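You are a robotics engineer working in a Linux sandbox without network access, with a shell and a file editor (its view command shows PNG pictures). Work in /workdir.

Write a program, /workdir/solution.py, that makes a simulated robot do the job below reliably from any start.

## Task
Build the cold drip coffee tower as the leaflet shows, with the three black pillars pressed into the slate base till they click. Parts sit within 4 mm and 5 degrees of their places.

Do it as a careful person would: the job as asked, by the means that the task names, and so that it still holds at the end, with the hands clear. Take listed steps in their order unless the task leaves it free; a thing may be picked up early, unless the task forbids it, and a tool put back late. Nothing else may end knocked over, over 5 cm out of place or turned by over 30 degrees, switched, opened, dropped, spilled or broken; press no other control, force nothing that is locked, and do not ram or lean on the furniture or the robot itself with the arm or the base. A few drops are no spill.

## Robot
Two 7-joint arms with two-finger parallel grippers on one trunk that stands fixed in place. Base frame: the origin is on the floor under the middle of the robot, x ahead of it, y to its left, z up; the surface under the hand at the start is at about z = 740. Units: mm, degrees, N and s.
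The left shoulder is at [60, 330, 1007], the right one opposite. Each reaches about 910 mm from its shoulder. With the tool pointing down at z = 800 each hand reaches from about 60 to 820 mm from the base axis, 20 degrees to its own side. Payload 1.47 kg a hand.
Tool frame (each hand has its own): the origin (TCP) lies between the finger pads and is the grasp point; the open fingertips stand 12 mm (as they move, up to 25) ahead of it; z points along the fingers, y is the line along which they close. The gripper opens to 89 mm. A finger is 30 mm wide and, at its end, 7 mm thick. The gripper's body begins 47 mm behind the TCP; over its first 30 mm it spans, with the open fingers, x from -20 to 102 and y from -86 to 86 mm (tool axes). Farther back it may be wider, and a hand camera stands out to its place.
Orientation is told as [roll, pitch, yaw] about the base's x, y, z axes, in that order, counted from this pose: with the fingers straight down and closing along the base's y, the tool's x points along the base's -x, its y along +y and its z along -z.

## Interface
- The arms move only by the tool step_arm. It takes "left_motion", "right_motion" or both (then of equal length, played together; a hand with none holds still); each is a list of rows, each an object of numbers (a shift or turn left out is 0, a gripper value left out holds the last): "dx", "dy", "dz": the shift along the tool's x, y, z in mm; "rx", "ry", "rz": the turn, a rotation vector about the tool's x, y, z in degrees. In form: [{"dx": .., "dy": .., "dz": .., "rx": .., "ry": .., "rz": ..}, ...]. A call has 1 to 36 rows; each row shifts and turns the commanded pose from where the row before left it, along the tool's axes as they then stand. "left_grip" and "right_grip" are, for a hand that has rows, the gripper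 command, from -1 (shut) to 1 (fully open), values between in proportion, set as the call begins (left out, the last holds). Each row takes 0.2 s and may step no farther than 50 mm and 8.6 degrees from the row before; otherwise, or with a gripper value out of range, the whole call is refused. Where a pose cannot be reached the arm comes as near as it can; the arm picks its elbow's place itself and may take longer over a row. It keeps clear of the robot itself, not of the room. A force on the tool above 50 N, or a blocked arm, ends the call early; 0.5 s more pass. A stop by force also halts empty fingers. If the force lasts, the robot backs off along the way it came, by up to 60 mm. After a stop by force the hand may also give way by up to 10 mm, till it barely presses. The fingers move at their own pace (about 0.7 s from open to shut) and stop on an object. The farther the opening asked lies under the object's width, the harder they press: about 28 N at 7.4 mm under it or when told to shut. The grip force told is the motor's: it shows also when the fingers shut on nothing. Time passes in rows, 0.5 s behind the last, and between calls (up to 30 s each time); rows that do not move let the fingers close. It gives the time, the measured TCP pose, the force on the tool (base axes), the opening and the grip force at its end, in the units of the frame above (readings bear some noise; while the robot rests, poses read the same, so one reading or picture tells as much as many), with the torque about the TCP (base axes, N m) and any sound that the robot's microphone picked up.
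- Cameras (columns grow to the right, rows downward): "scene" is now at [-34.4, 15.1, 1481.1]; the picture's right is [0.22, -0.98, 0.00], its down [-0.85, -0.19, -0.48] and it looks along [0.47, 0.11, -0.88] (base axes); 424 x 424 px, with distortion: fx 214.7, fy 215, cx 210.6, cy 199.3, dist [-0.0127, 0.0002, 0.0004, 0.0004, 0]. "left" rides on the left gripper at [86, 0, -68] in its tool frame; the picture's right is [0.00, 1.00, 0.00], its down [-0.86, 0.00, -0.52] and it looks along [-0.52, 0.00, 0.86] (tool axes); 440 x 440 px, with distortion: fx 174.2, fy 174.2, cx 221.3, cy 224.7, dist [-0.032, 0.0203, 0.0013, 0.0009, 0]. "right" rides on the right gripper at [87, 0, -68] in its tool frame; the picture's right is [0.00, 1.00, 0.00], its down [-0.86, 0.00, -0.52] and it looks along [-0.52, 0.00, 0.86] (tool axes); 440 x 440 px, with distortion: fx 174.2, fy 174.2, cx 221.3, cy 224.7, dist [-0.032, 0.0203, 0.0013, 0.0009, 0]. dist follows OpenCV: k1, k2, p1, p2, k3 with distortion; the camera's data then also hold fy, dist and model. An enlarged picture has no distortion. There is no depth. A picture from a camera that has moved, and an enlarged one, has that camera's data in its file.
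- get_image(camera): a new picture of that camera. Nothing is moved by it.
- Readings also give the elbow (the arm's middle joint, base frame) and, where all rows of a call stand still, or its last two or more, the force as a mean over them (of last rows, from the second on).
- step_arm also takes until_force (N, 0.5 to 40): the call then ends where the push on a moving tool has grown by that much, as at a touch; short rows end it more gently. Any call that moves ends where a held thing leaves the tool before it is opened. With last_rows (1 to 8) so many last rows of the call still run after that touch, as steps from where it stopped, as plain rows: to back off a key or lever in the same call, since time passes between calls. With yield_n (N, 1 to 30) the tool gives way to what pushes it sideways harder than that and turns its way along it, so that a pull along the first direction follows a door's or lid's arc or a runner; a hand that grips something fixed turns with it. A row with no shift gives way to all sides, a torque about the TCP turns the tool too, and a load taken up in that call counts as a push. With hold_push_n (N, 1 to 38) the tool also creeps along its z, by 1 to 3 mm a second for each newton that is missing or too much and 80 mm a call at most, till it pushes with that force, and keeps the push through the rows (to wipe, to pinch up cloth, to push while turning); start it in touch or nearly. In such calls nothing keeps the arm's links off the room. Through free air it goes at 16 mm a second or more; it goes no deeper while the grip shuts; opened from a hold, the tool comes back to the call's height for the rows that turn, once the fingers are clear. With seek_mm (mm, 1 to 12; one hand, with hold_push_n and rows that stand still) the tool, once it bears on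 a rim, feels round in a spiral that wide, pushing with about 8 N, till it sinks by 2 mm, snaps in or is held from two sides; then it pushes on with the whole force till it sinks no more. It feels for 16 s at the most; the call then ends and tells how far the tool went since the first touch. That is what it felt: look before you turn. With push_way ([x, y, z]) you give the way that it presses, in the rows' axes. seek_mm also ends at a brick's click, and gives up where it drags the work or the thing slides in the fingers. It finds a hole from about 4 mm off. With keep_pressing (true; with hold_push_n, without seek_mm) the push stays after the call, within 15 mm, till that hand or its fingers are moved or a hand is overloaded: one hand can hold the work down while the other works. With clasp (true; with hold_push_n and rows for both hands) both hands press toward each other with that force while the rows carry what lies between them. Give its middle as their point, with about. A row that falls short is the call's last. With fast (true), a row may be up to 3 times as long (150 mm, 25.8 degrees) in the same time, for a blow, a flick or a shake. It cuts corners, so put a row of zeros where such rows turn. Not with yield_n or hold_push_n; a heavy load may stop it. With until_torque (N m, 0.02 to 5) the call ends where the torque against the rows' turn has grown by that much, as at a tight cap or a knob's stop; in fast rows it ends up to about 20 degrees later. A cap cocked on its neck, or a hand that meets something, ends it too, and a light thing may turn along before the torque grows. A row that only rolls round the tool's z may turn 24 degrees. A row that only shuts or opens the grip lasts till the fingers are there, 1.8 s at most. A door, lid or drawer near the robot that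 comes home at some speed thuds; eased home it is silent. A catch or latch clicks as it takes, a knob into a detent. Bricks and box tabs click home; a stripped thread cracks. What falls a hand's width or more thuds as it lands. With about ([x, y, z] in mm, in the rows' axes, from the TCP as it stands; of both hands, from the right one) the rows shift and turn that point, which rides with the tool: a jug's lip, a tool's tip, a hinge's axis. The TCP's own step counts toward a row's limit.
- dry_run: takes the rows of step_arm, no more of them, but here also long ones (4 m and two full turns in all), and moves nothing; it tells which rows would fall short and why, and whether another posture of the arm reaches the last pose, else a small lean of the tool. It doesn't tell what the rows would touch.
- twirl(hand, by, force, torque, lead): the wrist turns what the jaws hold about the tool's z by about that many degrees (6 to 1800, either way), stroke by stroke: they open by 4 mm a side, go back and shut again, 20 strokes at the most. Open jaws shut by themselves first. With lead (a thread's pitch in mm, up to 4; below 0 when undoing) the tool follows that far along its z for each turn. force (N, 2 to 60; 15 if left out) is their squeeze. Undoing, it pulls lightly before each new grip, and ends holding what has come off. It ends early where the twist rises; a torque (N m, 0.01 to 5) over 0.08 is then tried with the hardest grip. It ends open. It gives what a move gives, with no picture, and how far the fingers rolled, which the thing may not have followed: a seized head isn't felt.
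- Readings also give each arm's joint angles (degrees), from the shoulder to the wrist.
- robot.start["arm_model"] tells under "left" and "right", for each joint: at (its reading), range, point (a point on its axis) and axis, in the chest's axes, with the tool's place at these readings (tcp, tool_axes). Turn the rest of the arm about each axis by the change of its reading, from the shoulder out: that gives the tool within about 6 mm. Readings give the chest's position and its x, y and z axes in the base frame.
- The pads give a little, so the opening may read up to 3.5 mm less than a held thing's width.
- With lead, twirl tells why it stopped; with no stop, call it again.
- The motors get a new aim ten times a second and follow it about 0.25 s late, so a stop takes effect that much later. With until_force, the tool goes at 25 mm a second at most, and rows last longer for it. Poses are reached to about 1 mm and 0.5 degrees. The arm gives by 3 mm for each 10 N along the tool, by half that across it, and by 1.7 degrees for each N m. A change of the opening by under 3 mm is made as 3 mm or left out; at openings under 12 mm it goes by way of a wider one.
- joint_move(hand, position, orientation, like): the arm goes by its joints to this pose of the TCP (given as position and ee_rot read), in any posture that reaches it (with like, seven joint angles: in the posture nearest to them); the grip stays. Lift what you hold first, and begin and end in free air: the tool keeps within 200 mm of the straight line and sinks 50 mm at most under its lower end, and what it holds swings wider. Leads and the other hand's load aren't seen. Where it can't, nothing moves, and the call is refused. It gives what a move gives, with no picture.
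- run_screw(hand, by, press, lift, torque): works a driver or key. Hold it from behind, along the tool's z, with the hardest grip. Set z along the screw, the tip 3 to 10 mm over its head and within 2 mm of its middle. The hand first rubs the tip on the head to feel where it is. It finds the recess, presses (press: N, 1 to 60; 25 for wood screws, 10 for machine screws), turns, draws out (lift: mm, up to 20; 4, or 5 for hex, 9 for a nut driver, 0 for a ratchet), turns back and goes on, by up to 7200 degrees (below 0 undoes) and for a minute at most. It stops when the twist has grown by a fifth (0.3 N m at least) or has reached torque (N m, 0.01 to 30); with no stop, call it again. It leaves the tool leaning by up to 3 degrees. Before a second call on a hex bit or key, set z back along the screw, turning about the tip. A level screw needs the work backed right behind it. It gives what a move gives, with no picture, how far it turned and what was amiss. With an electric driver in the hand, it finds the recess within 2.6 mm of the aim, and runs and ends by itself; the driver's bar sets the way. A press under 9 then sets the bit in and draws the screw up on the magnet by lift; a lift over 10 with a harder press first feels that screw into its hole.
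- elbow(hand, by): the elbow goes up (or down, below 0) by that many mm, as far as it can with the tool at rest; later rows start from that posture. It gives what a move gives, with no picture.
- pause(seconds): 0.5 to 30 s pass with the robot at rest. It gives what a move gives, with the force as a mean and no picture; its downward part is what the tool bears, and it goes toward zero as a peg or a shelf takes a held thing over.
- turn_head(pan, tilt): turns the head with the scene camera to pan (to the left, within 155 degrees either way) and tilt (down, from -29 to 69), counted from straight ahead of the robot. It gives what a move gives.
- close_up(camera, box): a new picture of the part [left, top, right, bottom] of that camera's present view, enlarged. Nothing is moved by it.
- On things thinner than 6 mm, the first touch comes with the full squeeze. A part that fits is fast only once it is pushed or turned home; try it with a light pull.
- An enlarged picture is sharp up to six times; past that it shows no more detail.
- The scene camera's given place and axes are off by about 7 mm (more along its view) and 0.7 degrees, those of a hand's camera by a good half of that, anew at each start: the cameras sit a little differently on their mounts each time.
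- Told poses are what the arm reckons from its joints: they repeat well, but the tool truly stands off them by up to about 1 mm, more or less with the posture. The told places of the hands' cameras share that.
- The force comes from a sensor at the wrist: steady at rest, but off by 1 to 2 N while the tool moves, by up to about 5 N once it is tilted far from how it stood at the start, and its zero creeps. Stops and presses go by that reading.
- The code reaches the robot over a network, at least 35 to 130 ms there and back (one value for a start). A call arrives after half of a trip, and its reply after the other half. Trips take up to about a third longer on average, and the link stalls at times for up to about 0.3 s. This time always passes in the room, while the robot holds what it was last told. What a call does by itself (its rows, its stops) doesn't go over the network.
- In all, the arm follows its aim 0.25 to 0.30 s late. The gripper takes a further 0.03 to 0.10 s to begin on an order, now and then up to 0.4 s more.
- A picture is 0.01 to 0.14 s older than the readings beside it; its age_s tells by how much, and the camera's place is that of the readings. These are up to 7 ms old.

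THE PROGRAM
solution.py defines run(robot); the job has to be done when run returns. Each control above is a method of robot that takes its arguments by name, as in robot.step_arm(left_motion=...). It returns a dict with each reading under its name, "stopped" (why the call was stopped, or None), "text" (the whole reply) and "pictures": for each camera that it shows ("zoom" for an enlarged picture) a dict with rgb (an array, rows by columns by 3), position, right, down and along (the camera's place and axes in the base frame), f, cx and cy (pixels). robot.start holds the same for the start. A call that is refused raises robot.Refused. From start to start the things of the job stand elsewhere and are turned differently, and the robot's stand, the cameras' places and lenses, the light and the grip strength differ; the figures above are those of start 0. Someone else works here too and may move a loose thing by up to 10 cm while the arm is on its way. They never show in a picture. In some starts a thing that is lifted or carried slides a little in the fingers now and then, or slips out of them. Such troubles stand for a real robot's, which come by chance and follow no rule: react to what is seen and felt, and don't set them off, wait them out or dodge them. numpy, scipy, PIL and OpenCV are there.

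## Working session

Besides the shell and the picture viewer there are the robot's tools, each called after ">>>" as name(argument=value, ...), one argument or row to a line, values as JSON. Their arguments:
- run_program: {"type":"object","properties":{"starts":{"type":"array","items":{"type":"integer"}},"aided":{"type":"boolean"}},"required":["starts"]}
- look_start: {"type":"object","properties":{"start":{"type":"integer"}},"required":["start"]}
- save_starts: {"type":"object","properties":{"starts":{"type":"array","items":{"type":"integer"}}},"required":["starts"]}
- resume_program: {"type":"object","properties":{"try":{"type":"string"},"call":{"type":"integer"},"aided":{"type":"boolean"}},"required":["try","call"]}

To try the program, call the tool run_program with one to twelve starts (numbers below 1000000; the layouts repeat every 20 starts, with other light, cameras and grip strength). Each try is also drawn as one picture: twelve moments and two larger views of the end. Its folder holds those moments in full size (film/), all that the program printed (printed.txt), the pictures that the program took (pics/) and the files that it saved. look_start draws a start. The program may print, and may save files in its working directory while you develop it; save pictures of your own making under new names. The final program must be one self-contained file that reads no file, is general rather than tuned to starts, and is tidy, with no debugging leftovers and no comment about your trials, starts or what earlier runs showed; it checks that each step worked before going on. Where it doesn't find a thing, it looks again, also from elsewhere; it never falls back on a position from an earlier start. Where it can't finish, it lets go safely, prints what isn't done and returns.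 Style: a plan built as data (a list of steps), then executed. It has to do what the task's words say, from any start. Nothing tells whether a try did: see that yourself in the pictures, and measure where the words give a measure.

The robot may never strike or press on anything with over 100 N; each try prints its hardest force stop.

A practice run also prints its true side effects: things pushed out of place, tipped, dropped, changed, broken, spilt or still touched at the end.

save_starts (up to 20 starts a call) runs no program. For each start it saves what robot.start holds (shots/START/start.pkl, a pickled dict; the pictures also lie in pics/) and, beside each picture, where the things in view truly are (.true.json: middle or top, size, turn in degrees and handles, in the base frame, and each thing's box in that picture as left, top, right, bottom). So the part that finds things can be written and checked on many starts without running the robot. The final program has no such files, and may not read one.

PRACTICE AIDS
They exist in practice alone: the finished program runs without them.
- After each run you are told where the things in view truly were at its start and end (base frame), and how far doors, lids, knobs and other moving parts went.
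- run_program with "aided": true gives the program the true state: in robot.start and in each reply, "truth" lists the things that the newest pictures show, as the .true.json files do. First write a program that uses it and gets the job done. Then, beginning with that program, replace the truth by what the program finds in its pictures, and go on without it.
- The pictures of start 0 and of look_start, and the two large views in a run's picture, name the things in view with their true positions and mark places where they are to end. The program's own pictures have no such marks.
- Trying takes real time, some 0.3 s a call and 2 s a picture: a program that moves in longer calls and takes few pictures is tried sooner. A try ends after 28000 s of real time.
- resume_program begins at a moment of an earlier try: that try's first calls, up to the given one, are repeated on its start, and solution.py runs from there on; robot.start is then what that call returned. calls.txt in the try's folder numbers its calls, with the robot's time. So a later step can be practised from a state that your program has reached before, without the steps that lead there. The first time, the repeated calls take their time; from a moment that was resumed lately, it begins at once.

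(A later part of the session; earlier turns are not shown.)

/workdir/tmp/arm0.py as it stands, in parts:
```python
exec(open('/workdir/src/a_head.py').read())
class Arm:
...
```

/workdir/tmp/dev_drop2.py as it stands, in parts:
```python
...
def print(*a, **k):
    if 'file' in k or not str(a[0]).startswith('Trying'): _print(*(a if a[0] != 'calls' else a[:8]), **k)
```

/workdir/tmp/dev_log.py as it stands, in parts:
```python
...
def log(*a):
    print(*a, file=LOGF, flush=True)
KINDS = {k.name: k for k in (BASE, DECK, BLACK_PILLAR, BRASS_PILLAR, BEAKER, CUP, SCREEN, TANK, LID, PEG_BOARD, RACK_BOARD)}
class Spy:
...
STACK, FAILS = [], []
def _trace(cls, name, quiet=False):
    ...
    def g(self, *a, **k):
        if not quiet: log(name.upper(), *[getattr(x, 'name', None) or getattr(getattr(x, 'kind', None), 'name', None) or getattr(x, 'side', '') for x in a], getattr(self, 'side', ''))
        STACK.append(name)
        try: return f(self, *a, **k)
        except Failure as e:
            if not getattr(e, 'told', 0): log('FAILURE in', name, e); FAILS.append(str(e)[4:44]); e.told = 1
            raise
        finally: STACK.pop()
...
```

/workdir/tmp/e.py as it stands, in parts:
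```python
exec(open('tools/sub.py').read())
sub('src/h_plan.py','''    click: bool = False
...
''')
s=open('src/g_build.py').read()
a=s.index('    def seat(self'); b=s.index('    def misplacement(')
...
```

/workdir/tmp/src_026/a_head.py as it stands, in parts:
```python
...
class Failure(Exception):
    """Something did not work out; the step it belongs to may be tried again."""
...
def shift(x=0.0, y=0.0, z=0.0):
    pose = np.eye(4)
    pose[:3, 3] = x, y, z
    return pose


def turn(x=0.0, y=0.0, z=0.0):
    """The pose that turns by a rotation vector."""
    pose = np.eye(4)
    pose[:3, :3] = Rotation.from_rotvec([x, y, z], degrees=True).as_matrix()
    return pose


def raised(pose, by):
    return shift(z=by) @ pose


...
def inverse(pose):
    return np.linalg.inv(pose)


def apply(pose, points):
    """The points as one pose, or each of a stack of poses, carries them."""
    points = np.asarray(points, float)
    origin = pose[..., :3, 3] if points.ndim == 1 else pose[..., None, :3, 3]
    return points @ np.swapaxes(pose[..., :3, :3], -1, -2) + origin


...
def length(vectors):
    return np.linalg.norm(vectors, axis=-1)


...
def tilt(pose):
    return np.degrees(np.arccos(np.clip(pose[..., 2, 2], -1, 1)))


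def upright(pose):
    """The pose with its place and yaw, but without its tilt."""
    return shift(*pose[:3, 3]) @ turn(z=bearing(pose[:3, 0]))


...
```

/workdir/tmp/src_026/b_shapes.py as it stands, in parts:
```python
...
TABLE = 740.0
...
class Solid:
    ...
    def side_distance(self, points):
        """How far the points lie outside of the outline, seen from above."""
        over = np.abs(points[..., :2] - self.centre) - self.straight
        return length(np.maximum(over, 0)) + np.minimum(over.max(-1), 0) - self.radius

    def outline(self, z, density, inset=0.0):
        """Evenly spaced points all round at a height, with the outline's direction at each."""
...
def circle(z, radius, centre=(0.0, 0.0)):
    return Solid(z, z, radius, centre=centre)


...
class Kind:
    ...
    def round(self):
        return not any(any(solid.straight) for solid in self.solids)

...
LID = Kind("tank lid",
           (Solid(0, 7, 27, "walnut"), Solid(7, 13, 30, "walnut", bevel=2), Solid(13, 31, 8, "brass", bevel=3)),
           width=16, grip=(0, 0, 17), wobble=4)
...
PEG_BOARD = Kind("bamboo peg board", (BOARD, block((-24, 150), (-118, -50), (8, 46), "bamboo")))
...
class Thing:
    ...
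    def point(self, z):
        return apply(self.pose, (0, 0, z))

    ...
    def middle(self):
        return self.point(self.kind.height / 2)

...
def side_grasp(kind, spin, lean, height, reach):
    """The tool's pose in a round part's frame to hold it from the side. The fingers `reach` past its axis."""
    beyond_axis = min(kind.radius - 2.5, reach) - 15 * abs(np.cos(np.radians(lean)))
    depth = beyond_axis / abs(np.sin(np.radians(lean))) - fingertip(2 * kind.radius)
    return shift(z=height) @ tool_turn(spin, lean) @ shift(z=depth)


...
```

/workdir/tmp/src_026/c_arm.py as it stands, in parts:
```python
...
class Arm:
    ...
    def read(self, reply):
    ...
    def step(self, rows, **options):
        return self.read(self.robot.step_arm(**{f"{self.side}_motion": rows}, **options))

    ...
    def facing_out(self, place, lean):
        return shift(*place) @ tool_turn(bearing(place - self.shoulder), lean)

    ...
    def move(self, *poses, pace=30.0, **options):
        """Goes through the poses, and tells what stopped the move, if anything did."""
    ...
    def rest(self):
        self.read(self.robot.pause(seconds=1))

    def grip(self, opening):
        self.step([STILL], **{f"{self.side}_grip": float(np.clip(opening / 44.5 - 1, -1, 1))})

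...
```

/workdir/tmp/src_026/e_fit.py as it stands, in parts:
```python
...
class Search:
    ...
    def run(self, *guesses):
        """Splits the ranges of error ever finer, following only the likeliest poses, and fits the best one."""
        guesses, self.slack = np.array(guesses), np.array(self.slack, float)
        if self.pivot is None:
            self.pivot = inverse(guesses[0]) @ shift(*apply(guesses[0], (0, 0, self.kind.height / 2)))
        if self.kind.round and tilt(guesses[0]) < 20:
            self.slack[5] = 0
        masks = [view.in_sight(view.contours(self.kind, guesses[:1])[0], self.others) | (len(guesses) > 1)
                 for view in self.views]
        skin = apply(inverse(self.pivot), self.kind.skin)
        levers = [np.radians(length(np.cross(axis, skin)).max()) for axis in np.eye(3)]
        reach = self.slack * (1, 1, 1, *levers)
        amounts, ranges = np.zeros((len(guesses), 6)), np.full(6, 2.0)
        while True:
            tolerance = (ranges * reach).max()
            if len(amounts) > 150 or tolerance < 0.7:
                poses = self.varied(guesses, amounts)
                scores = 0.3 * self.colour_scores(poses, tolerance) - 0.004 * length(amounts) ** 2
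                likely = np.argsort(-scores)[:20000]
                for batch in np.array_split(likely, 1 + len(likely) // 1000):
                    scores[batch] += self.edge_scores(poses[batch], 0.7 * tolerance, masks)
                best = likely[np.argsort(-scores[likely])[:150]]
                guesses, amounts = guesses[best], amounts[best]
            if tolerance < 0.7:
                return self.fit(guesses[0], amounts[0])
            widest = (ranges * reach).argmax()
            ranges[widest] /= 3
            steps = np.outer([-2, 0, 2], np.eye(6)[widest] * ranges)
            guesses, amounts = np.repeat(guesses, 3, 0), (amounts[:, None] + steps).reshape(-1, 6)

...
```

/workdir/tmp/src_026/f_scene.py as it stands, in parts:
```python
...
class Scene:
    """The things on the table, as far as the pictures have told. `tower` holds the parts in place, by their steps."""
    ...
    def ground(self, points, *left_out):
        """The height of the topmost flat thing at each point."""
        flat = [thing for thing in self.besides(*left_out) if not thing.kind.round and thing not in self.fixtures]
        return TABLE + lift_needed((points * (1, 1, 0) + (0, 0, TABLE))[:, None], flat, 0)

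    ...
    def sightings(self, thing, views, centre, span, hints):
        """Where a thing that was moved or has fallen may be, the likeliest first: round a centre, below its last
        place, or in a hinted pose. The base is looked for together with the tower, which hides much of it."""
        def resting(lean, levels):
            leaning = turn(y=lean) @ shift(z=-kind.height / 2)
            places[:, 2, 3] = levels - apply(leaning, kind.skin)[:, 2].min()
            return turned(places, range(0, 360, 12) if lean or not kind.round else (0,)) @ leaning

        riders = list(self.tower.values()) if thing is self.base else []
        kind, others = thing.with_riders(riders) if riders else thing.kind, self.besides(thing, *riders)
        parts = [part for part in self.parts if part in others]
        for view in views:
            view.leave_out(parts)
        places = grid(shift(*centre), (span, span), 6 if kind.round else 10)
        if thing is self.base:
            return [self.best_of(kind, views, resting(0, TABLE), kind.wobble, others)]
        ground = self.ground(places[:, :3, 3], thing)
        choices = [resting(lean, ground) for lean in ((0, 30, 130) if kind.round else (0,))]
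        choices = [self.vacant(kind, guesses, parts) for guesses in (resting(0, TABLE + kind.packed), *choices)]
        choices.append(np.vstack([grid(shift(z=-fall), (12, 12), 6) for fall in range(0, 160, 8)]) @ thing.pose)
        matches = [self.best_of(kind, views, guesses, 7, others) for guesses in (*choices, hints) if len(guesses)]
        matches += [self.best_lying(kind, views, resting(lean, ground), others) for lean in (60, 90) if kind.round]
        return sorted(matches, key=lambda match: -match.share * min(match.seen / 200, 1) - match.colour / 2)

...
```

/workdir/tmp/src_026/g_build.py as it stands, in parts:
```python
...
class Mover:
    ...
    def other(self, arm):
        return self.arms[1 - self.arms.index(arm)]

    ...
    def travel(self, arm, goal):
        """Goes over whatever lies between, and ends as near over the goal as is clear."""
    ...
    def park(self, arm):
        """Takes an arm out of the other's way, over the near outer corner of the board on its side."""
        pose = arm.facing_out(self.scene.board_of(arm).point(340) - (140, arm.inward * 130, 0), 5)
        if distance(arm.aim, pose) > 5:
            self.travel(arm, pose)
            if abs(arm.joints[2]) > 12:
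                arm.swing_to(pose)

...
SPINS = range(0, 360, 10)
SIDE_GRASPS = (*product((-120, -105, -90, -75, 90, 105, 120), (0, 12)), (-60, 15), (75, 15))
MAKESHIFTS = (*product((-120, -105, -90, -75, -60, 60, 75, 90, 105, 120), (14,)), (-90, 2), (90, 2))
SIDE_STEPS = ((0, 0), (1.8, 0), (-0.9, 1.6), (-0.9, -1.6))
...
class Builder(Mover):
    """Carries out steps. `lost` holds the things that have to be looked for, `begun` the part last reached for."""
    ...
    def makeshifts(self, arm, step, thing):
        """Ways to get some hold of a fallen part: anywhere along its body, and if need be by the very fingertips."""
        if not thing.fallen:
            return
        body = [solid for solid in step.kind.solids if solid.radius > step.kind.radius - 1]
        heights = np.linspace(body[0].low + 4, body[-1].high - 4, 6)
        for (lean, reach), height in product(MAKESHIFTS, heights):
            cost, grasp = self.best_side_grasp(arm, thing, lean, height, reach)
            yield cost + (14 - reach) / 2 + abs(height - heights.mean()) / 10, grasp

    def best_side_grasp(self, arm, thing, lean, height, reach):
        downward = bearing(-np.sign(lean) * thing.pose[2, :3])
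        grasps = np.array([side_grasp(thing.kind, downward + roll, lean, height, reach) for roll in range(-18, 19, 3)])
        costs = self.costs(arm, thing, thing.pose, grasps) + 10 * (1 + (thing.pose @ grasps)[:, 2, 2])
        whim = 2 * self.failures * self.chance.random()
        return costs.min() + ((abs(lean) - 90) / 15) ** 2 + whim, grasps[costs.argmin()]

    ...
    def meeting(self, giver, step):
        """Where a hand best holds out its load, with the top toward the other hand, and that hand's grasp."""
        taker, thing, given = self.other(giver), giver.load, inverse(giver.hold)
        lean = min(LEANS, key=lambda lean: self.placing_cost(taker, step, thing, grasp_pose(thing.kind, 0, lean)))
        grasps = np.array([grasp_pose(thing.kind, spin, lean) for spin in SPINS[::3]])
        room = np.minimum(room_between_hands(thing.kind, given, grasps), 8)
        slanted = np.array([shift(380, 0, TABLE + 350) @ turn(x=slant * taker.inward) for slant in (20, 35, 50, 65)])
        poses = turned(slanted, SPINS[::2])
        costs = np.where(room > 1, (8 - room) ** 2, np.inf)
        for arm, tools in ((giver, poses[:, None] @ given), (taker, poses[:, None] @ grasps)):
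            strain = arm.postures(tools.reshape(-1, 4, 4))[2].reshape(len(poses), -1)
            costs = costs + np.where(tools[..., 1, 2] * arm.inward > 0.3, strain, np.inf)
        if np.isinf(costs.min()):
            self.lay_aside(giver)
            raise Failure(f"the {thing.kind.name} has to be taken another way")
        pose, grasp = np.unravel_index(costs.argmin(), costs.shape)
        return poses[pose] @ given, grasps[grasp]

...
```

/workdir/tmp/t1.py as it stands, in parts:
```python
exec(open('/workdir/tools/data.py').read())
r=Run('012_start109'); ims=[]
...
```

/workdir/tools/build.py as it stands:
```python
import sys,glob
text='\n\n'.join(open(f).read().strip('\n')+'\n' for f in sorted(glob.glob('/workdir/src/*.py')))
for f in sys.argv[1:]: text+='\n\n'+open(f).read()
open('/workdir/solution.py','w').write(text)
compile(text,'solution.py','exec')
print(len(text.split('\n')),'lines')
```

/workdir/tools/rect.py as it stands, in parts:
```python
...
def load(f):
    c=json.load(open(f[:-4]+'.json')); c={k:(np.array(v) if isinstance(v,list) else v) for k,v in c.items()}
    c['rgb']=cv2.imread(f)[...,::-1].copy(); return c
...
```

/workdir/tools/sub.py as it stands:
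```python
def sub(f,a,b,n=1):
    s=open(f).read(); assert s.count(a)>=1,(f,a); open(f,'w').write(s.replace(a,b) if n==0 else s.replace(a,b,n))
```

```bash
cd /workdir && python3 - <<'E'
import pickle,glob,numpy as np
np.set_printoptions(suppress=True,precision=0)
for f in sorted(glob.glob('runs/022_*/rest.pkl')):
    for r in pickle.load(open(f,'rb')):
        base=[p for k,p in r['world'] if k=='slate base'][0][:3,3]
        s=r['start'][:3,3]; c=r.get('centre')
        print(f[9:18],r['kind'][:5],'from',(s-[*base[:2],740]).round(),'rest',None if c is None else (np.array(c)-[*base[:2],740]).round(),'tilt',r.get('tilt'),'moved',None if c is None else round(float(np.linalg.norm((c-s)[:2]))))
E
grep -h "INJECT\|Gave\|FAILURE" runs/023_*/log.txt | cut -c1-110 | head -70
```

```text
start1100 brass from [ 25. -25. 205.] rest [ 65. -66.  33.] tilt 90 moved 57
start1100 brass from [ -89. -164.   92.] rest [ -89. -164.   49.] tilt 0 moved 0
start1100 brass from [  91. -171.   97.] rest [  90. -171.   49.] tilt 0 moved 0
start1100 black from [72. -3. 55.] rest [-107.  358.  280.] tilt 5 moved 402
start1100 black from [-19.  13.  62.] rest [-64. 325.  39.] tilt 90 moved 315
start1100 black from [-56.  52.  61.] rest [-155.  280.   22.] tilt 108 moved 248
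start1101 brass from [ -13. -155.   89.] rest [  82. -126.   14.] tilt 98 moved 99
start1101 brass from [-102. -119.  109.] rest [ -67. -165.   17.] tilt 89 moved 58
start1101 brass from [  47. -149.  105.] rest [ 63. -99.  23.] tilt 73 moved 52
start1101 black from [64. 17. 55.] rest [-160.  390.  278.] tilt 6 moved 435
start1101 black from [-4.  1. 63.] rest [-192.  323.   27.] tilt 69 moved 373
start1103 brass from [  3. -89. 175.] rest [ -74. -118.   16.] tilt 82 moved 82
start1103 brass from [-106.  -31.  167.] rest [-106.  -31.   49.] tilt 0 moved 0
start1103 black from [ 1. 98. 61.] rest [-0. 99. 65.] tilt 0 moved 2
start1103 black from [ 55. 132.  71.] rest [-18. 122.   9.] tilt 90 moved 74
start1103 black from [-118.  121.   53.] rest [-157.  407.  257.] tilt 5 moved 289
start1106 brass from [  27. -181.   68.] rest [  27. -178.   57.] tilt 0 moved 4
start1106 brass from [-99. -88. 121.] rest [-98. -87.  49.] tilt 0 moved 1
start1106 brass from [ 111. -175.   81.] rest [ 111. -175.   57.] tilt 0 moved 0
start1106 black from [ 31. 142.  55.] rest [-102.  380.  278.] tilt 3 moved 273
start1106 black from [-88. 110.  56.] rest [-87. 110.  65.] tilt 0 moved 1
start1106 black from [136. 143.  55.] rest [-111.  372.  258.] tilt 8 moved 337
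start1109 brass from [ 157. -155.   99.] rest [ 157. -156.   57.] tilt 0 moved 1
start1109 brass from [  73. -125.  103.] rest [126. -74.   9.] tilt 90 moved 73
start1109 brass from [ -30. -110.  143.] rest None tilt None moved None
start1109 black from [104.  99.  62.] rest [104.  98.  65.] tilt 0 moved 1
start1109 black from [22. 30. 62.] rest [-44.   1.  37.] tilt 96 moved 72
start1113 brass from [-38. -82. 175.] rest [ -94. -120.    9.] tilt 90 moved 68
start1113 brass from [  25. -149.   91.] rest [  26. -150.   57.] tilt 0 moved 1
start1113 brass from [ 79. -88. 162.] rest [127. -39.   9.] tilt 90 moved 69
start1113 black from [-8. 58. 62.] rest [-66. 390. 271.] tilt 5 moved 337
start1113 black from [ 63. 147.  55.] rest [ -9. 114.   9.] tilt 90 moved 79
start1114 brass from [  78. -124.  120.] rest [  16. -112.    9.] tilt 90 moved 63
start1114 brass from [ 51. -39. 195.] rest [ 52. -37.  73.] tilt 0 moved 3
start1114 brass from [ -37. -156.   68.] rest [ -37. -156.   57.] tilt 0 moved 1
start1114 black from [126.  60. 121.] rest [126.  60.  65.] tilt 0 moved 1
start1114 black from [ 82. 160.  55.] rest [159. 170.  17.] tilt 90 moved 78
start1114 black from [-63.  66.  55.] rest [-114.  103.    9.] tilt 90 moved 63
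start1118 brass from [  29. -165.   85.] rest [  29. -105.   19.] tilt 77 moved 59
start1118 brass from [ -1. -84. 171.] rest [ 43. -20.  33.] tilt 90 moved 78
start1118 brass from [-27. -12. 207.] rest [24. 11. 38.] tilt 84 moved 55
start1118 black from [-76. -15.  59.] rest [-171.  367.  272.] tilt 5 moved 393
start1118 black from [-6. 43. 78.] rest [-167.  370.  300.] tilt 5 moved 364
start1118 black from [-118.  131.   55.] rest None tilt None moved None
INJECT DROP black pillar 4 20 fall 80
FAILURE in put the black pillar has slipped
INJECT DROP brass pillar 4 14 fall 127
FAILURE in put the brass pillar has slipped
INJECT DROP brass pillar 12 14 fall 170
FAILURE in put the brass pillar has slipped
INJECT DROP walnut deck 10 21 fall 215
FAILURE in put the walnut deck has slipped
INJECT DROP tank lid 3 22 fall 81
FAILURE in put the tank lid has slipped
INJECT DROP black pillar 6 18 fall 56
FAILURE in put the black pillar has slipped
INJECT DROP brass pillar 5 9 fall 130
FAILURE in put the brass pillar has slipped
FAILURE in close_on the right arm did not get through (stopped in row 23 (right hand): the force on the tool c
FAILURE in close_on the right arm did not get through (stopped in row 23 (right hand): the force on the tool c
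FAILURE in put the black pillar is not where it was
FAILURE in look_for the right arm did not get through (out of reach)
FAILURE in look_for the right arm did not get through (out of reach)
FAILURE in look_for the brass pillar has slipped
FAILURE in look_for the right arm did not get through (out of reach)
INJECT DROP black pillar 6 16 fall 56
FAILURE in put the black pillar has slipped
FAILURE in hand_over the left arm did not get through (out of reach)
INJECT DROP brass pillar 4 15 fall 116
FAILURE in put the brass pillar has slipped
INJECT DROP brass pillar 8 15 fall 128
FAILURE in put the brass pillar has slipped
FAILURE in look_for the brass pillar is nowhere to be seen
INJECT DROP walnut deck 14 31 fall 134
FAILURE in put the walnut deck has slipped
INJECT DROP brass pillar 4 17 fall 132
FAILURE in put the brass pillar has slipped
FAILURE in look_for the brass pillar is nowhere to be seen
INJECT DROP brass pillar 4 15 fall 120
FAILURE in put the brass pillar has slipped
INJECT DROP brass pillar 12 14 fall 165
FAILURE in put the brass pillar has slipped
FAILURE in fetch no hand can bring the brass pillar to its place
FAILURE in fetch no hand can bring the brass pillar to its place
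FAILURE in fetch no hand can bring the brass pillar to its place
FAILURE in fetch no hand can bring the brass pillar to its place
FAILURE in fetch no hand can bring the brass pillar to its place
FAILURE in fetch no hand can bring the brass pillar to its place
FAILURE in fetch no hand can bring the brass pillar to its place
FAILURE in fetch no hand can bring the brass pillar to its place
INJECT DROP brass pillar 18 18 fall 173
FAILURE in put the brass pillar has slipped
INJECT DROP brass pillar 5 15 fall 146
FAILURE in put the brass pillar has slipped
INJECT DROP brass pillar 12 15 fall 159
FAILURE in put the brass pillar has slipped
FAILURE in look_for the brass pillar is nowhere to be seen
INJECT DROP brass pillar 8 9 fall 172
FAILURE in put the brass pillar has slipped
INJECT DROP brass pillar 8 18 fall 203
FAILURE in put the brass pillar has slipped
INJECT DROP brass pillar 6 18 fall 129
FAILURE in put the brass pillar has slipped
FAILURE in fetch the water tank is not where it was
FAILURE in look_for the water tank is nowhere to be seen
INJECT DROP black pillar 3 11 fall 80
FAILURE in put the black pillar has slipped
INJECT DROP brass pillar 3 19 fall 85
FAILURE in put the brass pillar has slipped
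INJECT DROP tank lid 8 23 fall 151
FAILURE in put the tank lid has slipped
FAILURE in fetch the tank lid has slipped
```

View /workdir/runs/026_start2053/film.png

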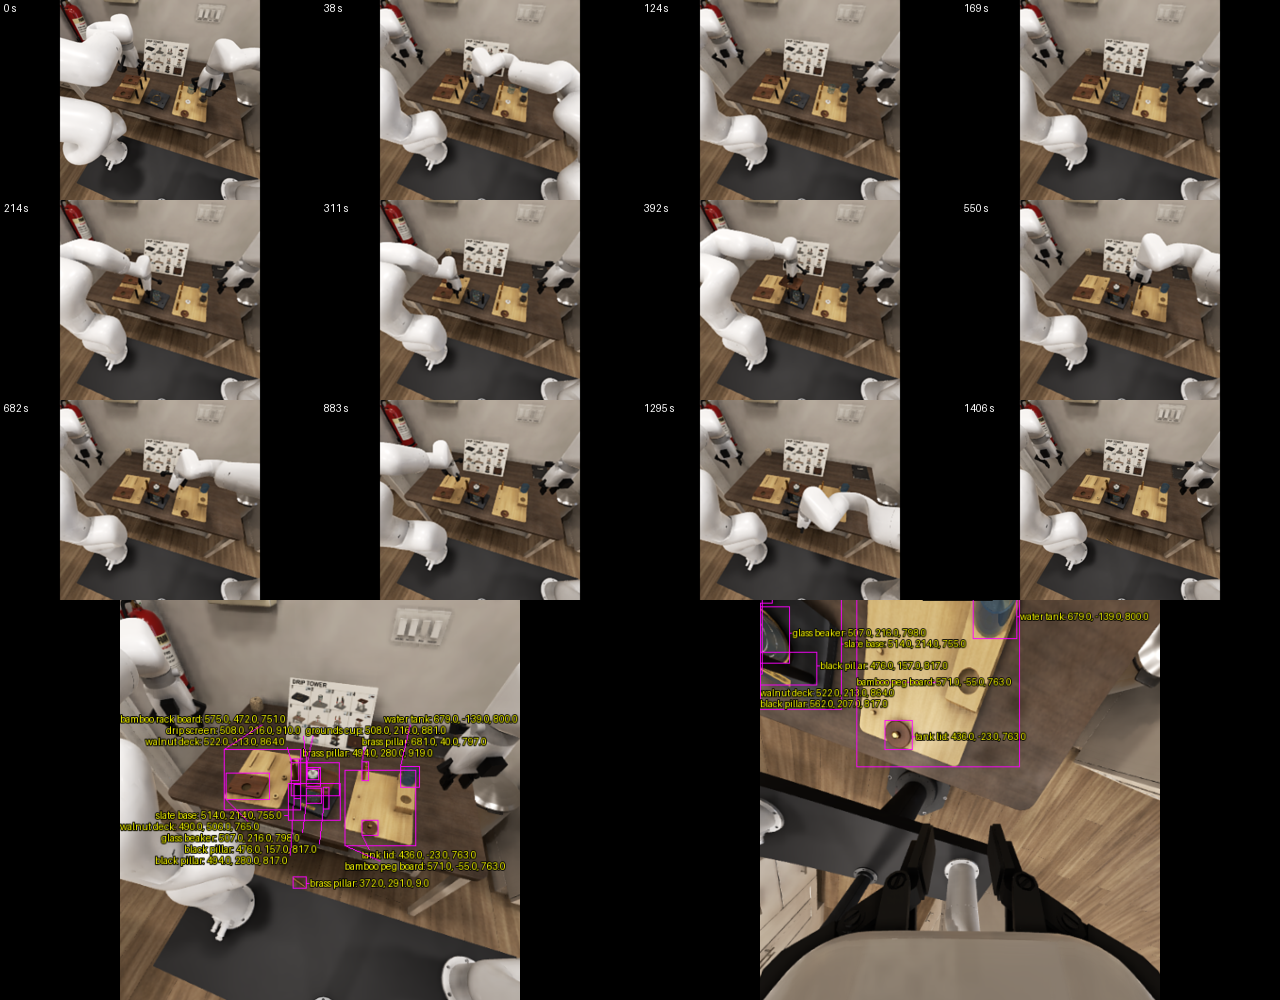

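```bash
cd /workdir && cat > tmp/x1.py <<'E'
exec(open('/workdir/tools/data.py').read())
for f in sorted(glob.glob('runs/022_*/rest.pkl')):
    for r in pickle.load(open(f,'rb')):
        if r['kind'][:5]!='brass': continue
        S=Scene(); W=[Thing(KINDS[k],P) for k,P in r['world'] if k in KINDS]; S.base,S.boards,S.parts=W[0],W[1:3],W[3:]
        s=r['start']; rim=apply(s,circle(0,9).outline(0,3)[0]); g=S.ground(rim)-740
        edge=min(abs(sol.side_distance(apply(inverse(t.pose),s[:3,3]))) for t in W[:3] for sol in t.kind.solids)
        st=pickle.load(open(f.replace('rest','data'),'rb'))['shots']; first=[h for h in st if len(h['world'])==16][0]['world']
        peg=min(length((P[:3,3]-s[:3,3])[:2]) for k,P in first if 'brass' in k)
        print(f[14:18],'height %3.0f'%(s[2,3]-740),'ground',g.min().round(),g.max().round(),'edge %3.0f peg %3.0f'%(edge,peg),'-> tilt',r.get('tilt'))
E
python3 tmp/x1.py | sort -k13; for d in runs/023_*; do echo $d $(grep -c . $d/printed.txt) $(head -c 200 $d/printed.txt | tr '\n' ' '); done; cat tmp/r3.py
```

```text
runs/023_start1201 1 calls 505 clock 1285.5 cpu 532 pics 120
runs/023_start1203 2 Gave up: the right arm did not get through (out of reach). Not done: first brass pillar, second brass pillar, third brass pillar, upper deck, water tank, lid. calls 618 clock 1901.7 cpu 915 pics 187
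runs/023_start1206 2 Gave up: the brass pillar is nowhere to be seen. Not done: second brass pillar, third brass pillar, upper deck, water tank, lid. calls 464 clock 1647.4 cpu 937 pics 136
runs/023_start1209 2 Gave up: the brass pillar is nowhere to be seen. Not done: third brass pillar, upper deck, water tank, lid. calls 426 clock 1387.6 cpu 728 pics 128
runs/023_start1213 2 Gave up: no hand can bring the brass pillar to its place. Not done: third brass pillar, upper deck, water tank, lid. calls 423 clock 1377.7 cpu 792 pics 110
runs/023_start1214 2 Gave up: the brass pillar is nowhere to be seen. Not done: third brass pillar, upper deck, water tank, lid. calls 411 clock 1428.1 cpu 724 pics 119
runs/023_start1216 2 Gave up: the water tank is nowhere to be seen. Not done: water tank, lid. calls 494 clock 1606.6 cpu 838 pics 141
runs/023_start1218 1 calls 509 clock 1300.2 cpu 545 pics 117
exec(open('/workdir/tmp/r2.py').read().split("if __name__")[0])
def random_case(seed,name):
    rng=np.random.default_rng(seed); kind=KINDS[name]; global n,R
    n=int(rng.integers(20)); R=Mock(n); ST.update(t=0,stretch=0,j6=180,j7=0,j5=0,bad=[],out=[],step='x'); b=Builder(R); b.look_round(); S=b.scene
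    S.fixtures+=[Thing(HOLDER,upright(p.pose)) for p in S.parts if p.kind in PILLARS]
    step=[s for s in PLAN if s.kind is kind][-1]
    for s in PLAN[:PLAN.index(step)]:
        t=[p for p in S.parts if p.kind is s.kind and p not in b.tower.values()][0]; t.pose=b.seat(s); b.tower[s]=t
    thing=[p for p in S.parts if p.kind is kind and p not in b.tower.values()][0]; b.begun=thing; src=thing.middle; others=S.besides(thing)
    tall=[t for t in others if t is not S.table and t not in S.boards and t.kind is not HOLDER]
    lean=float(ARGS[1]) if len(ARGS)>1 else 90
    while True:
        c=src+(S.base.pose[:3,3]-src)*rng.uniform(0.3,0.8)+rng.normal(0,40,3); P=shift(*c)@turn(z=rng.uniform(0,360))@turn(y=lean)@shift(z=-kind.height/2)
        def rest(P):
            pts=apply(P,kind.skin); return raised(P,(S.ground(pts,thing)-pts[:,2]).max())
        def blocked(P):
            pts=apply(P,kind.skin); return pts[:,2].min()>TABLE+9 or clearance(pts[None],tall)[0]<0.3 or (S.ground(pts,thing)-pts[:,2]).max()>0.3
        P=rest(P)
        if blocked(P) or P[0,3]<380: continue
        if lean==90 and rng.random()<.7:
            d=P[:3,1]*rng.choice([-1,1])
            for k in range(150):
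                Q=shift(*d)@P
                if blocked(Q): break
                P=Q
                if k%10==0: P=raised(P,min(0,rest(P)[2,3]-P[2,3]))
            if apply(P,(0,0,kind.height/2))[0]<S.boards[0].pose[0,3]-190: continue
        thing.pose=P; return b,step,thing
ims=[]
for seed in range(int(ARGS[2]),int(ARGS[3])):
    b,step,thing=random_case(seed,ARGS[0]); t0=time.time(); im=top(b,thing,f'{seed}')
    rel=apply(inverse(b.scene.base.pose),thing.middle)[:2].round(); res=attempt(b,step)
    print(seed,n,rel,res,len(ST['bad']) or '',f'{time.time()-t0:.0f}s',flush=True)
    if 'FAIL' in res: cv2.imwrite(f'tmp/fail_{ARGS[0][:5]}_{seed}.png',im)Traceback (most recent call last):
  File "/workdir/tmp/x1.py", line 8, in <module>
    st=pickle.load(open(f.replace('rest','data'),'rb'))['shots']; first=[h for h in st if len(h['world'])==16][0]['world']
                                                                        ~~~~~~~~~~~~~~~~~~~~~~~~~~~~~~~~~~~~~~^^^
IndexError: list index out of range
```

```bash
cd /workdir && sed -i "s/if len(h\['world'\])==16\]\[0\]/if len(h['world'])>=16][0]/" tmp/x1.py && python3 tmp/x1.py 2>&1| sort -k13; cat tmp/r2.py; ls -la runs/023_start1209 runs/023_start1206; du -sh /workdir
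```

```text
1100 height  92 ground 0.0 0.0 edge  18 peg  46 -> tilt 0
1100 height  97 ground 0.0 0.0 edge  10 peg  61 -> tilt 0
1103 height 167 ground 0.0 0.0 edge  14 peg 122 -> tilt 0
1106 height  68 ground 8.0 8.0 edge  16 peg  13 -> tilt 0
1106 height  81 ground 8.0 8.0 edge  10 peg  32 -> tilt 0
1106 height 121 ground 0.0 0.0 edge  26 peg 107 -> tilt 0
1109 height  99 ground 8.0 8.0 edge  19 peg  45 -> tilt 0
1113 height  91 ground 0.0 8.0 edge   4 peg  46 -> tilt 0
1114 height  68 ground 8.0 8.0 edge  17 peg  15 -> tilt 0
1114 height 195 ground 24.0 24.0 edge  25 peg 133 -> tilt 0
1101 height 105 ground 0.0 8.0 edge   2 peg  49 -> tilt 73
1118 height  85 ground 0.0 8.0 edge   7 peg  59 -> tilt 77
1103 height 175 ground 0.0 24.0 edge   0 peg  63 -> tilt 82
1118 height 207 ground 24.0 30.0 edge   5 peg 189 -> tilt 84
1101 height 109 ground 0.0 0.0 edge  28 peg  65 -> tilt 89
1100 height 205 ground 24.0 30.0 edge   2 peg 185 -> tilt 90
1109 height 103 ground 0.0 8.0 edge   9 peg  42 -> tilt 90
1113 height 162 ground 0.0 0.0 edge  11 peg  87 -> tilt 90
1113 height 175 ground 0.0 24.0 edge   1 peg  93 -> tilt 90
1114 height 120 ground 0.0 0.0 edge  15 peg  44 -> tilt 90
1118 height 171 ground 0.0 0.0 edge  19 peg 121 -> tilt 90
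1101 height  89 ground 0.0 8.0 edge   8 peg  23 -> tilt 98
1109 height 143 ground 0.0 24.0 edge   9 peg  51 -> tilt None
exec(open('/workdir/tmp/r0.py').read())
def top(b,thing,label,extra=()):
    im=np.full((440,440,3),235,np.uint8); c=thing.middle
    def px(p): return np.int32(np.c_[220-(p[:,1]-c[1])*1.0,220-(p[:,0]-c[0])*1.0])
    items=[(t,s) for t in b.scene.besides(thing)[1:]+[thing] for s in t.kind.solids]
    for t,s in sorted(items,key=lambda x:x[0].point(x[1].high)[2]+1000*(x[0] is thing)):
        P=apply(t.pose,np.vstack([s.outline(z,2)[0] for z in (s.low,s.high)])); h=cv2.convexHull(px(P))
        col=(0,0,255) if t is thing else dict(bamboo=(130,200,230),slate=(110,100,100),walnut=(60,80,140),black=(0,0,0),brass=(0,160,200)).get(s.colour,(200,200,180))
        cv2.fillConvexPoly(im,h,col); cv2.polylines(im,[h],True,(60,60,60))
    cv2.circle(im,tuple(px(thing.point(0)[None])[0].tolist()),4,(0,255,0),-1)
    for P in extra:
        for p in px(P): cv2.circle(im,tuple(p.tolist()),1,(255,0,0),-1)
    cv2.putText(im,label,(3,16),0,.55,(0,0,0),1); return im
if __name__=='__main__' and ARGS:
    ims=[]
    for num,i,r in cases():
        if f'{num}.{i}' in ARGS:
            b,step,thing=setup(num,r); ims.append(top(b,thing,f'{num}.{i} tilt {tilt(thing.pose):.0f}'))
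    while len(ims)%4: ims.append(ims[0]*0)
    cv2.imwrite('tmp/m.png',np.vstack([np.hstack(ims[i:i+4]) for i in range(0,len(ims),4)]))
runs/023_start1206:
total 1280
drwxr-xr-x   2 agent agent    4096 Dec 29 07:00 .
drwxr-xr-x 116 agent agent    4096 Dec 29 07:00 ..
-rw-r--r--   1 agent agent    9689 Jan  1  1970 calls.txt
-rw-r--r--   1 agent agent 1095922 Jan  1  1970 film.png
-rw-r--r--   1 agent agent  102291 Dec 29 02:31 log.txt
-rw-r--r--   1 agent agent     169 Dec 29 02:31 printed.txt
-rw-r--r--   1 agent agent   85612 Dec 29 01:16 solution.py

runs/023_start1209:
total 1276
drwxr-xr-x   2 agent agent    4096 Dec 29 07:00 .
drwxr-xr-x 116 agent agent    4096 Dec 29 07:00 ..
-rw-r--r--   1 agent agent    8855 Jan  1  1970 calls.txt
-rw-r--r--   1 agent agent 1100069 Jan  1  1970 film.png
-rw-r--r--   1 agent agent   90269 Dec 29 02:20 log.txt
-rw-r--r--   1 agent agent     148 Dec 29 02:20 printed.txt
-rw-r--r--   1 agent agent   85612 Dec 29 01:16 solution.py
710M	/workdir
```

```bash
cd /workdir && python3 - <<'E'
exec(open('tools/sub.py').read())
sub('src/g_build.py','''MAKESHIFTS = (*product((-120, -105, -90, -75, -60, 60, 75, 90, 105, 120), (14,)), (-90, 2), (90, 2))''',
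'''MAKESHIFTS = (*product((*range(-150, -59, 15), *range(60, 151, 15)), (14,)), (-90, 2), (90, 2))''')
sub('src/g_build.py','''        grasps = np.array([side_grasp(thing.kind, downward + roll, lean, height, reach) for roll in range(-18, 19, 3)])
''','''        rolls = SPINS if is_upside_down(thing.pose) else range(-18, 19, 3)
        grasps = np.array([side_grasp(thing.kind, downward + roll, lean, height, reach) for roll in rolls])
''')
sub('src/g_build.py','''        slanted = np.array([shift(380, 0, TABLE + 350) @ turn(x=slant * taker.inward) for slant in (20, 35, 50, 65)])
''','''        slanted = np.array([shift(380, 0, TABLE + 350) @ turn(x=slant * taker.inward) for slant in range(20, 96, 15)])
''')
sub('src/a_head.py','''def upright(pose):''','''def is_upside_down(pose):
    return tilt(pose) > 160


def upright(pose):''')
sub('src/e_fit.py','''if self.kind.round and tilt(guesses[0]) < 20:''','''if self.kind.round and (tilt(guesses[0]) < 20 or is_upside_down(guesses[0])):''')
sub('src/f_scene.py','''if lean or not kind.round else (0,)) @ leaning''','''if lean % 180 or not kind.round else (0,)) @ leaning''')
sub('src/f_scene.py','''((0, 30, 130) if kind.round else (0,))''','''((0, 30, 130, 180) if kind.round else (0,))''')
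E
cat tmp/r0.py; for l in 180 170 141; do echo lid $l; timeout 500 python3 tmp/r3.py "tank lid" $l 0 8; done
```

```text
import sys; ARGS=sys.argv[1:]; sys.argv=['x','none']
exec(open('/workdir/tools/mock.py').read().split("for n in map(int")[0])
KINDS.update({k.name:k for k in (HOLDER,LEAFLET_STAND)})
def cases():
    for f in sorted(glob.glob('/workdir/runs/022_*/rest.pkl')):
        for i,r in enumerate(pickle.load(open(f,'rb'))):
            if 'pose' in r and r['centre'][2]<850: yield int(f.split('start')[1][:4]),i,r
def setup(num,r,stage=None):
    global n,R
    n=num%20; R=Mock(n); ST.update(t=0,stretch=0,j6=180,j7=0,j5=0,bad=[],out=[],step='look'); b=Builder(R); b.look_round(); S=b.scene
    S.fixtures+=[Thing(HOLDER,upright(p.pose)) for p in S.parts if p.kind in PILLARS]
    kind=KINDS[r['kind']]; step=(brass if kind is BRASS_PILLAR else black)[2]
    for s in PLAN[:PLAN.index(step)]:
        t=[p for p in S.parts if p.kind is s.kind and p not in b.tower.values()][0]; t.pose=b.seat(s); b.tower[s]=t
    thing=[p for p in S.parts if p.kind is kind and p not in b.tower.values()][0]; thing.pose=r['pose']; b.begun=thing
    return b,step,thing
Builder.set_down=lambda s,arm:(arm.move(arm.source,pace=3),s.let_go(arm))
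def attempt(b,step):
    for k in range(3):
        try: b.carry_out(step); return ' '.join(ST['out'])
        except Failure as e:
            if 'another way' not in str(e): return ' '.join(ST['out'])+' FAIL '+str(e)[:30]
            t=b.lost.pop(); ST['out'].append(f"aside{apply(inverse(b.scene.base.pose),t.middle)[:2].round()}z{t.middle[2]:.0f}")
    return ' '.join(ST['out'])+' FAIL loop'
lid 180
0 17 [-148.   -8.] lid:r135 lid:l0  29s
1 9 [ -66. -114.] lid:r135 lid:l0  29s
2 16 [-313.   43.] lid:r135 lid:l12  23s
3 16 [-246.   23.] lid:r135 lid:l12  28s
4 14 [-137.   40.] lid:r135 lid:l0  34s
5 13 [157. -58.] lid:r135 lid:l0  35s
6 8 [  28. -113.] lid:r135 lid:l0  38s
7 18 [ -62. -130.] lid:r135 lid:l0  40s
lid 170
0 17 [-148.   -8.] lid:r120 lid:l0  8s
1 9 [ -66. -114.] lid:r150 lid:l0  35s
2 16 [-313.   43.] lid:r120 lid:l12  6s
3 16 [-246.   23.] lid:r120 lid:l12  7s
4 14 [-137.   40.] lid:r150 lid:l0  34s
5 13 [157. -58.] lid:r120 lid:l0  7s
6 8 [  28. -113.] lid:r120 lid:l0  7s
7 18 [ -62. -130.] lid:r120 lid:l0  8s
lid 141
0 17 [-148.   -8.] lid:r105 lid:l0  5s
1 9 [ -66. -114.] lid:r150 lid:l0  17s
2 16 [-313.   43.] lid:r120 lid:l12  3s
3 16 [-246.   23.] lid:r120 lid:l12  4s
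4 14 [-137.   40.] lid:r150 lid:l0  19s
5 13 [157. -58.] lid:r120 lid:l0  4s
6 8 [  28. -113.] lid:r105 lid:l0  6s
7 18 [ -62. -130.] lid:r120 lid:l0  6s
```

```bash
cd /workdir && python3 - <<'E'
exec(open('tools/sub.py').read())
sub('src/g_build.py','''        heights = np.linspace(body[0].low + 4, body[-1].high - 4, 6)
''','''        heights = np.linspace(body[0].low + 4, body[-1].high - 4, 1 + int(body[-1].high - body[0].low) // 16)
''')
sub('src/g_build.py','rolls = SPINS if is_upside_down','rolls = SPINS[::2] if is_upside_down')
E
timeout 250 python3 tmp/r3.py "tank lid" 180 0 5; timeout 250 python3 tmp/r3.py "drip screen" 180 0 4
cat > tmp/dev_drop3.py <<'E'
# ---- dev: lets the lid fall several times, level or from a tilted hand
DROP = dict(rng=None, left=4)
_put = Builder.put
def _put2(self, arm, step):
    if DROP['rng'] is None: DROP['rng'] = np.random.default_rng(int(abs(SPY.start['pictures']['left']['rgb'].astype(int).sum())))
    rng = DROP['rng']
    if step.kind is not LID or not DROP['left']: return _put(self, arm, step)
    DROP['left'] -= 1; self.failures = 0; self.park(self.other(arm))
    board = [b for b in self.scene.boards if b.kind is PEG_BOARD][0]
    spot = board.point(0) + (self.scene.base.point(0) - board.point(0)) * rng.uniform(0.25, 0.5) + (rng.uniform(-40, 70), 0, 0)
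    pose = arm.facing_out(np.array([*spot[:2], TABLE + rng.uniform(110, 200)]), 0)
    self.travel(arm, pose); level = arm.aim; angle = rng.uniform(55, 85)
    arm.move(level @ turn(y=angle) if (level @ turn(y=angle))[2, 0] > 0 else level @ turn(y=-angle))
    log('INJECT DROP', arm.load.middle.round(), 'tilt', round(tilt(arm.load.pose))); FAILS.append('DROP')
    thing = arm.load; arm.load = None; arm.grip(50); arm.rest(); arm.rest(); arm.move(raised(level, 40)); arm.grip(0); arm.load = thing
    T = [t for c in ('scene', arm.side) for t in SPY.get_image(camera=c)['truth'] if t['name'] == LID.name]
    log('INJECT REST', T[:1] and (T[0]['centre'], T[0]['tilt']))
    arm.hold = inverse(arm.pose) @ thing.pose
    raise Failure('the lid has slipped')
Builder.put = _put2
_trace(Builder, 'lay_aside'); _trace(Builder, 'shove')
_print = print
def print(*a, **k):
    if 'file' in k or not str(a[0]).startswith('Trying'): _print(*(a if a[0] != 'calls' else a[:8]), **k)
E
python3 tools/build.py tmp/dev_log.py tmp/dev_drop3.py
```

```text
0 17 [-148.   -8.] lid:r135 lid:l0  12s
1 9 [ -66. -114.] lid:r135 lid:l0  12s
2 16 [-313.   43.] lid:r135 lid:l12  9s
3 16 [-246.   23.] lid:r135 lid:l12  11s
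4 14 [-137.   40.] lid:r135 lid:l0  12s
0 17 [-126.  -75.]  FAIL no hand can bring the drip scr  30s
1 9 [ -48. -105.]  FAIL no hand can bring the drip scr  41s
2 16 [-261.  -26.] scr:r135 scr:l0  12s
3 16 [-191.  -50.] scr:r150 scr:l0  13s
1765 lines
```

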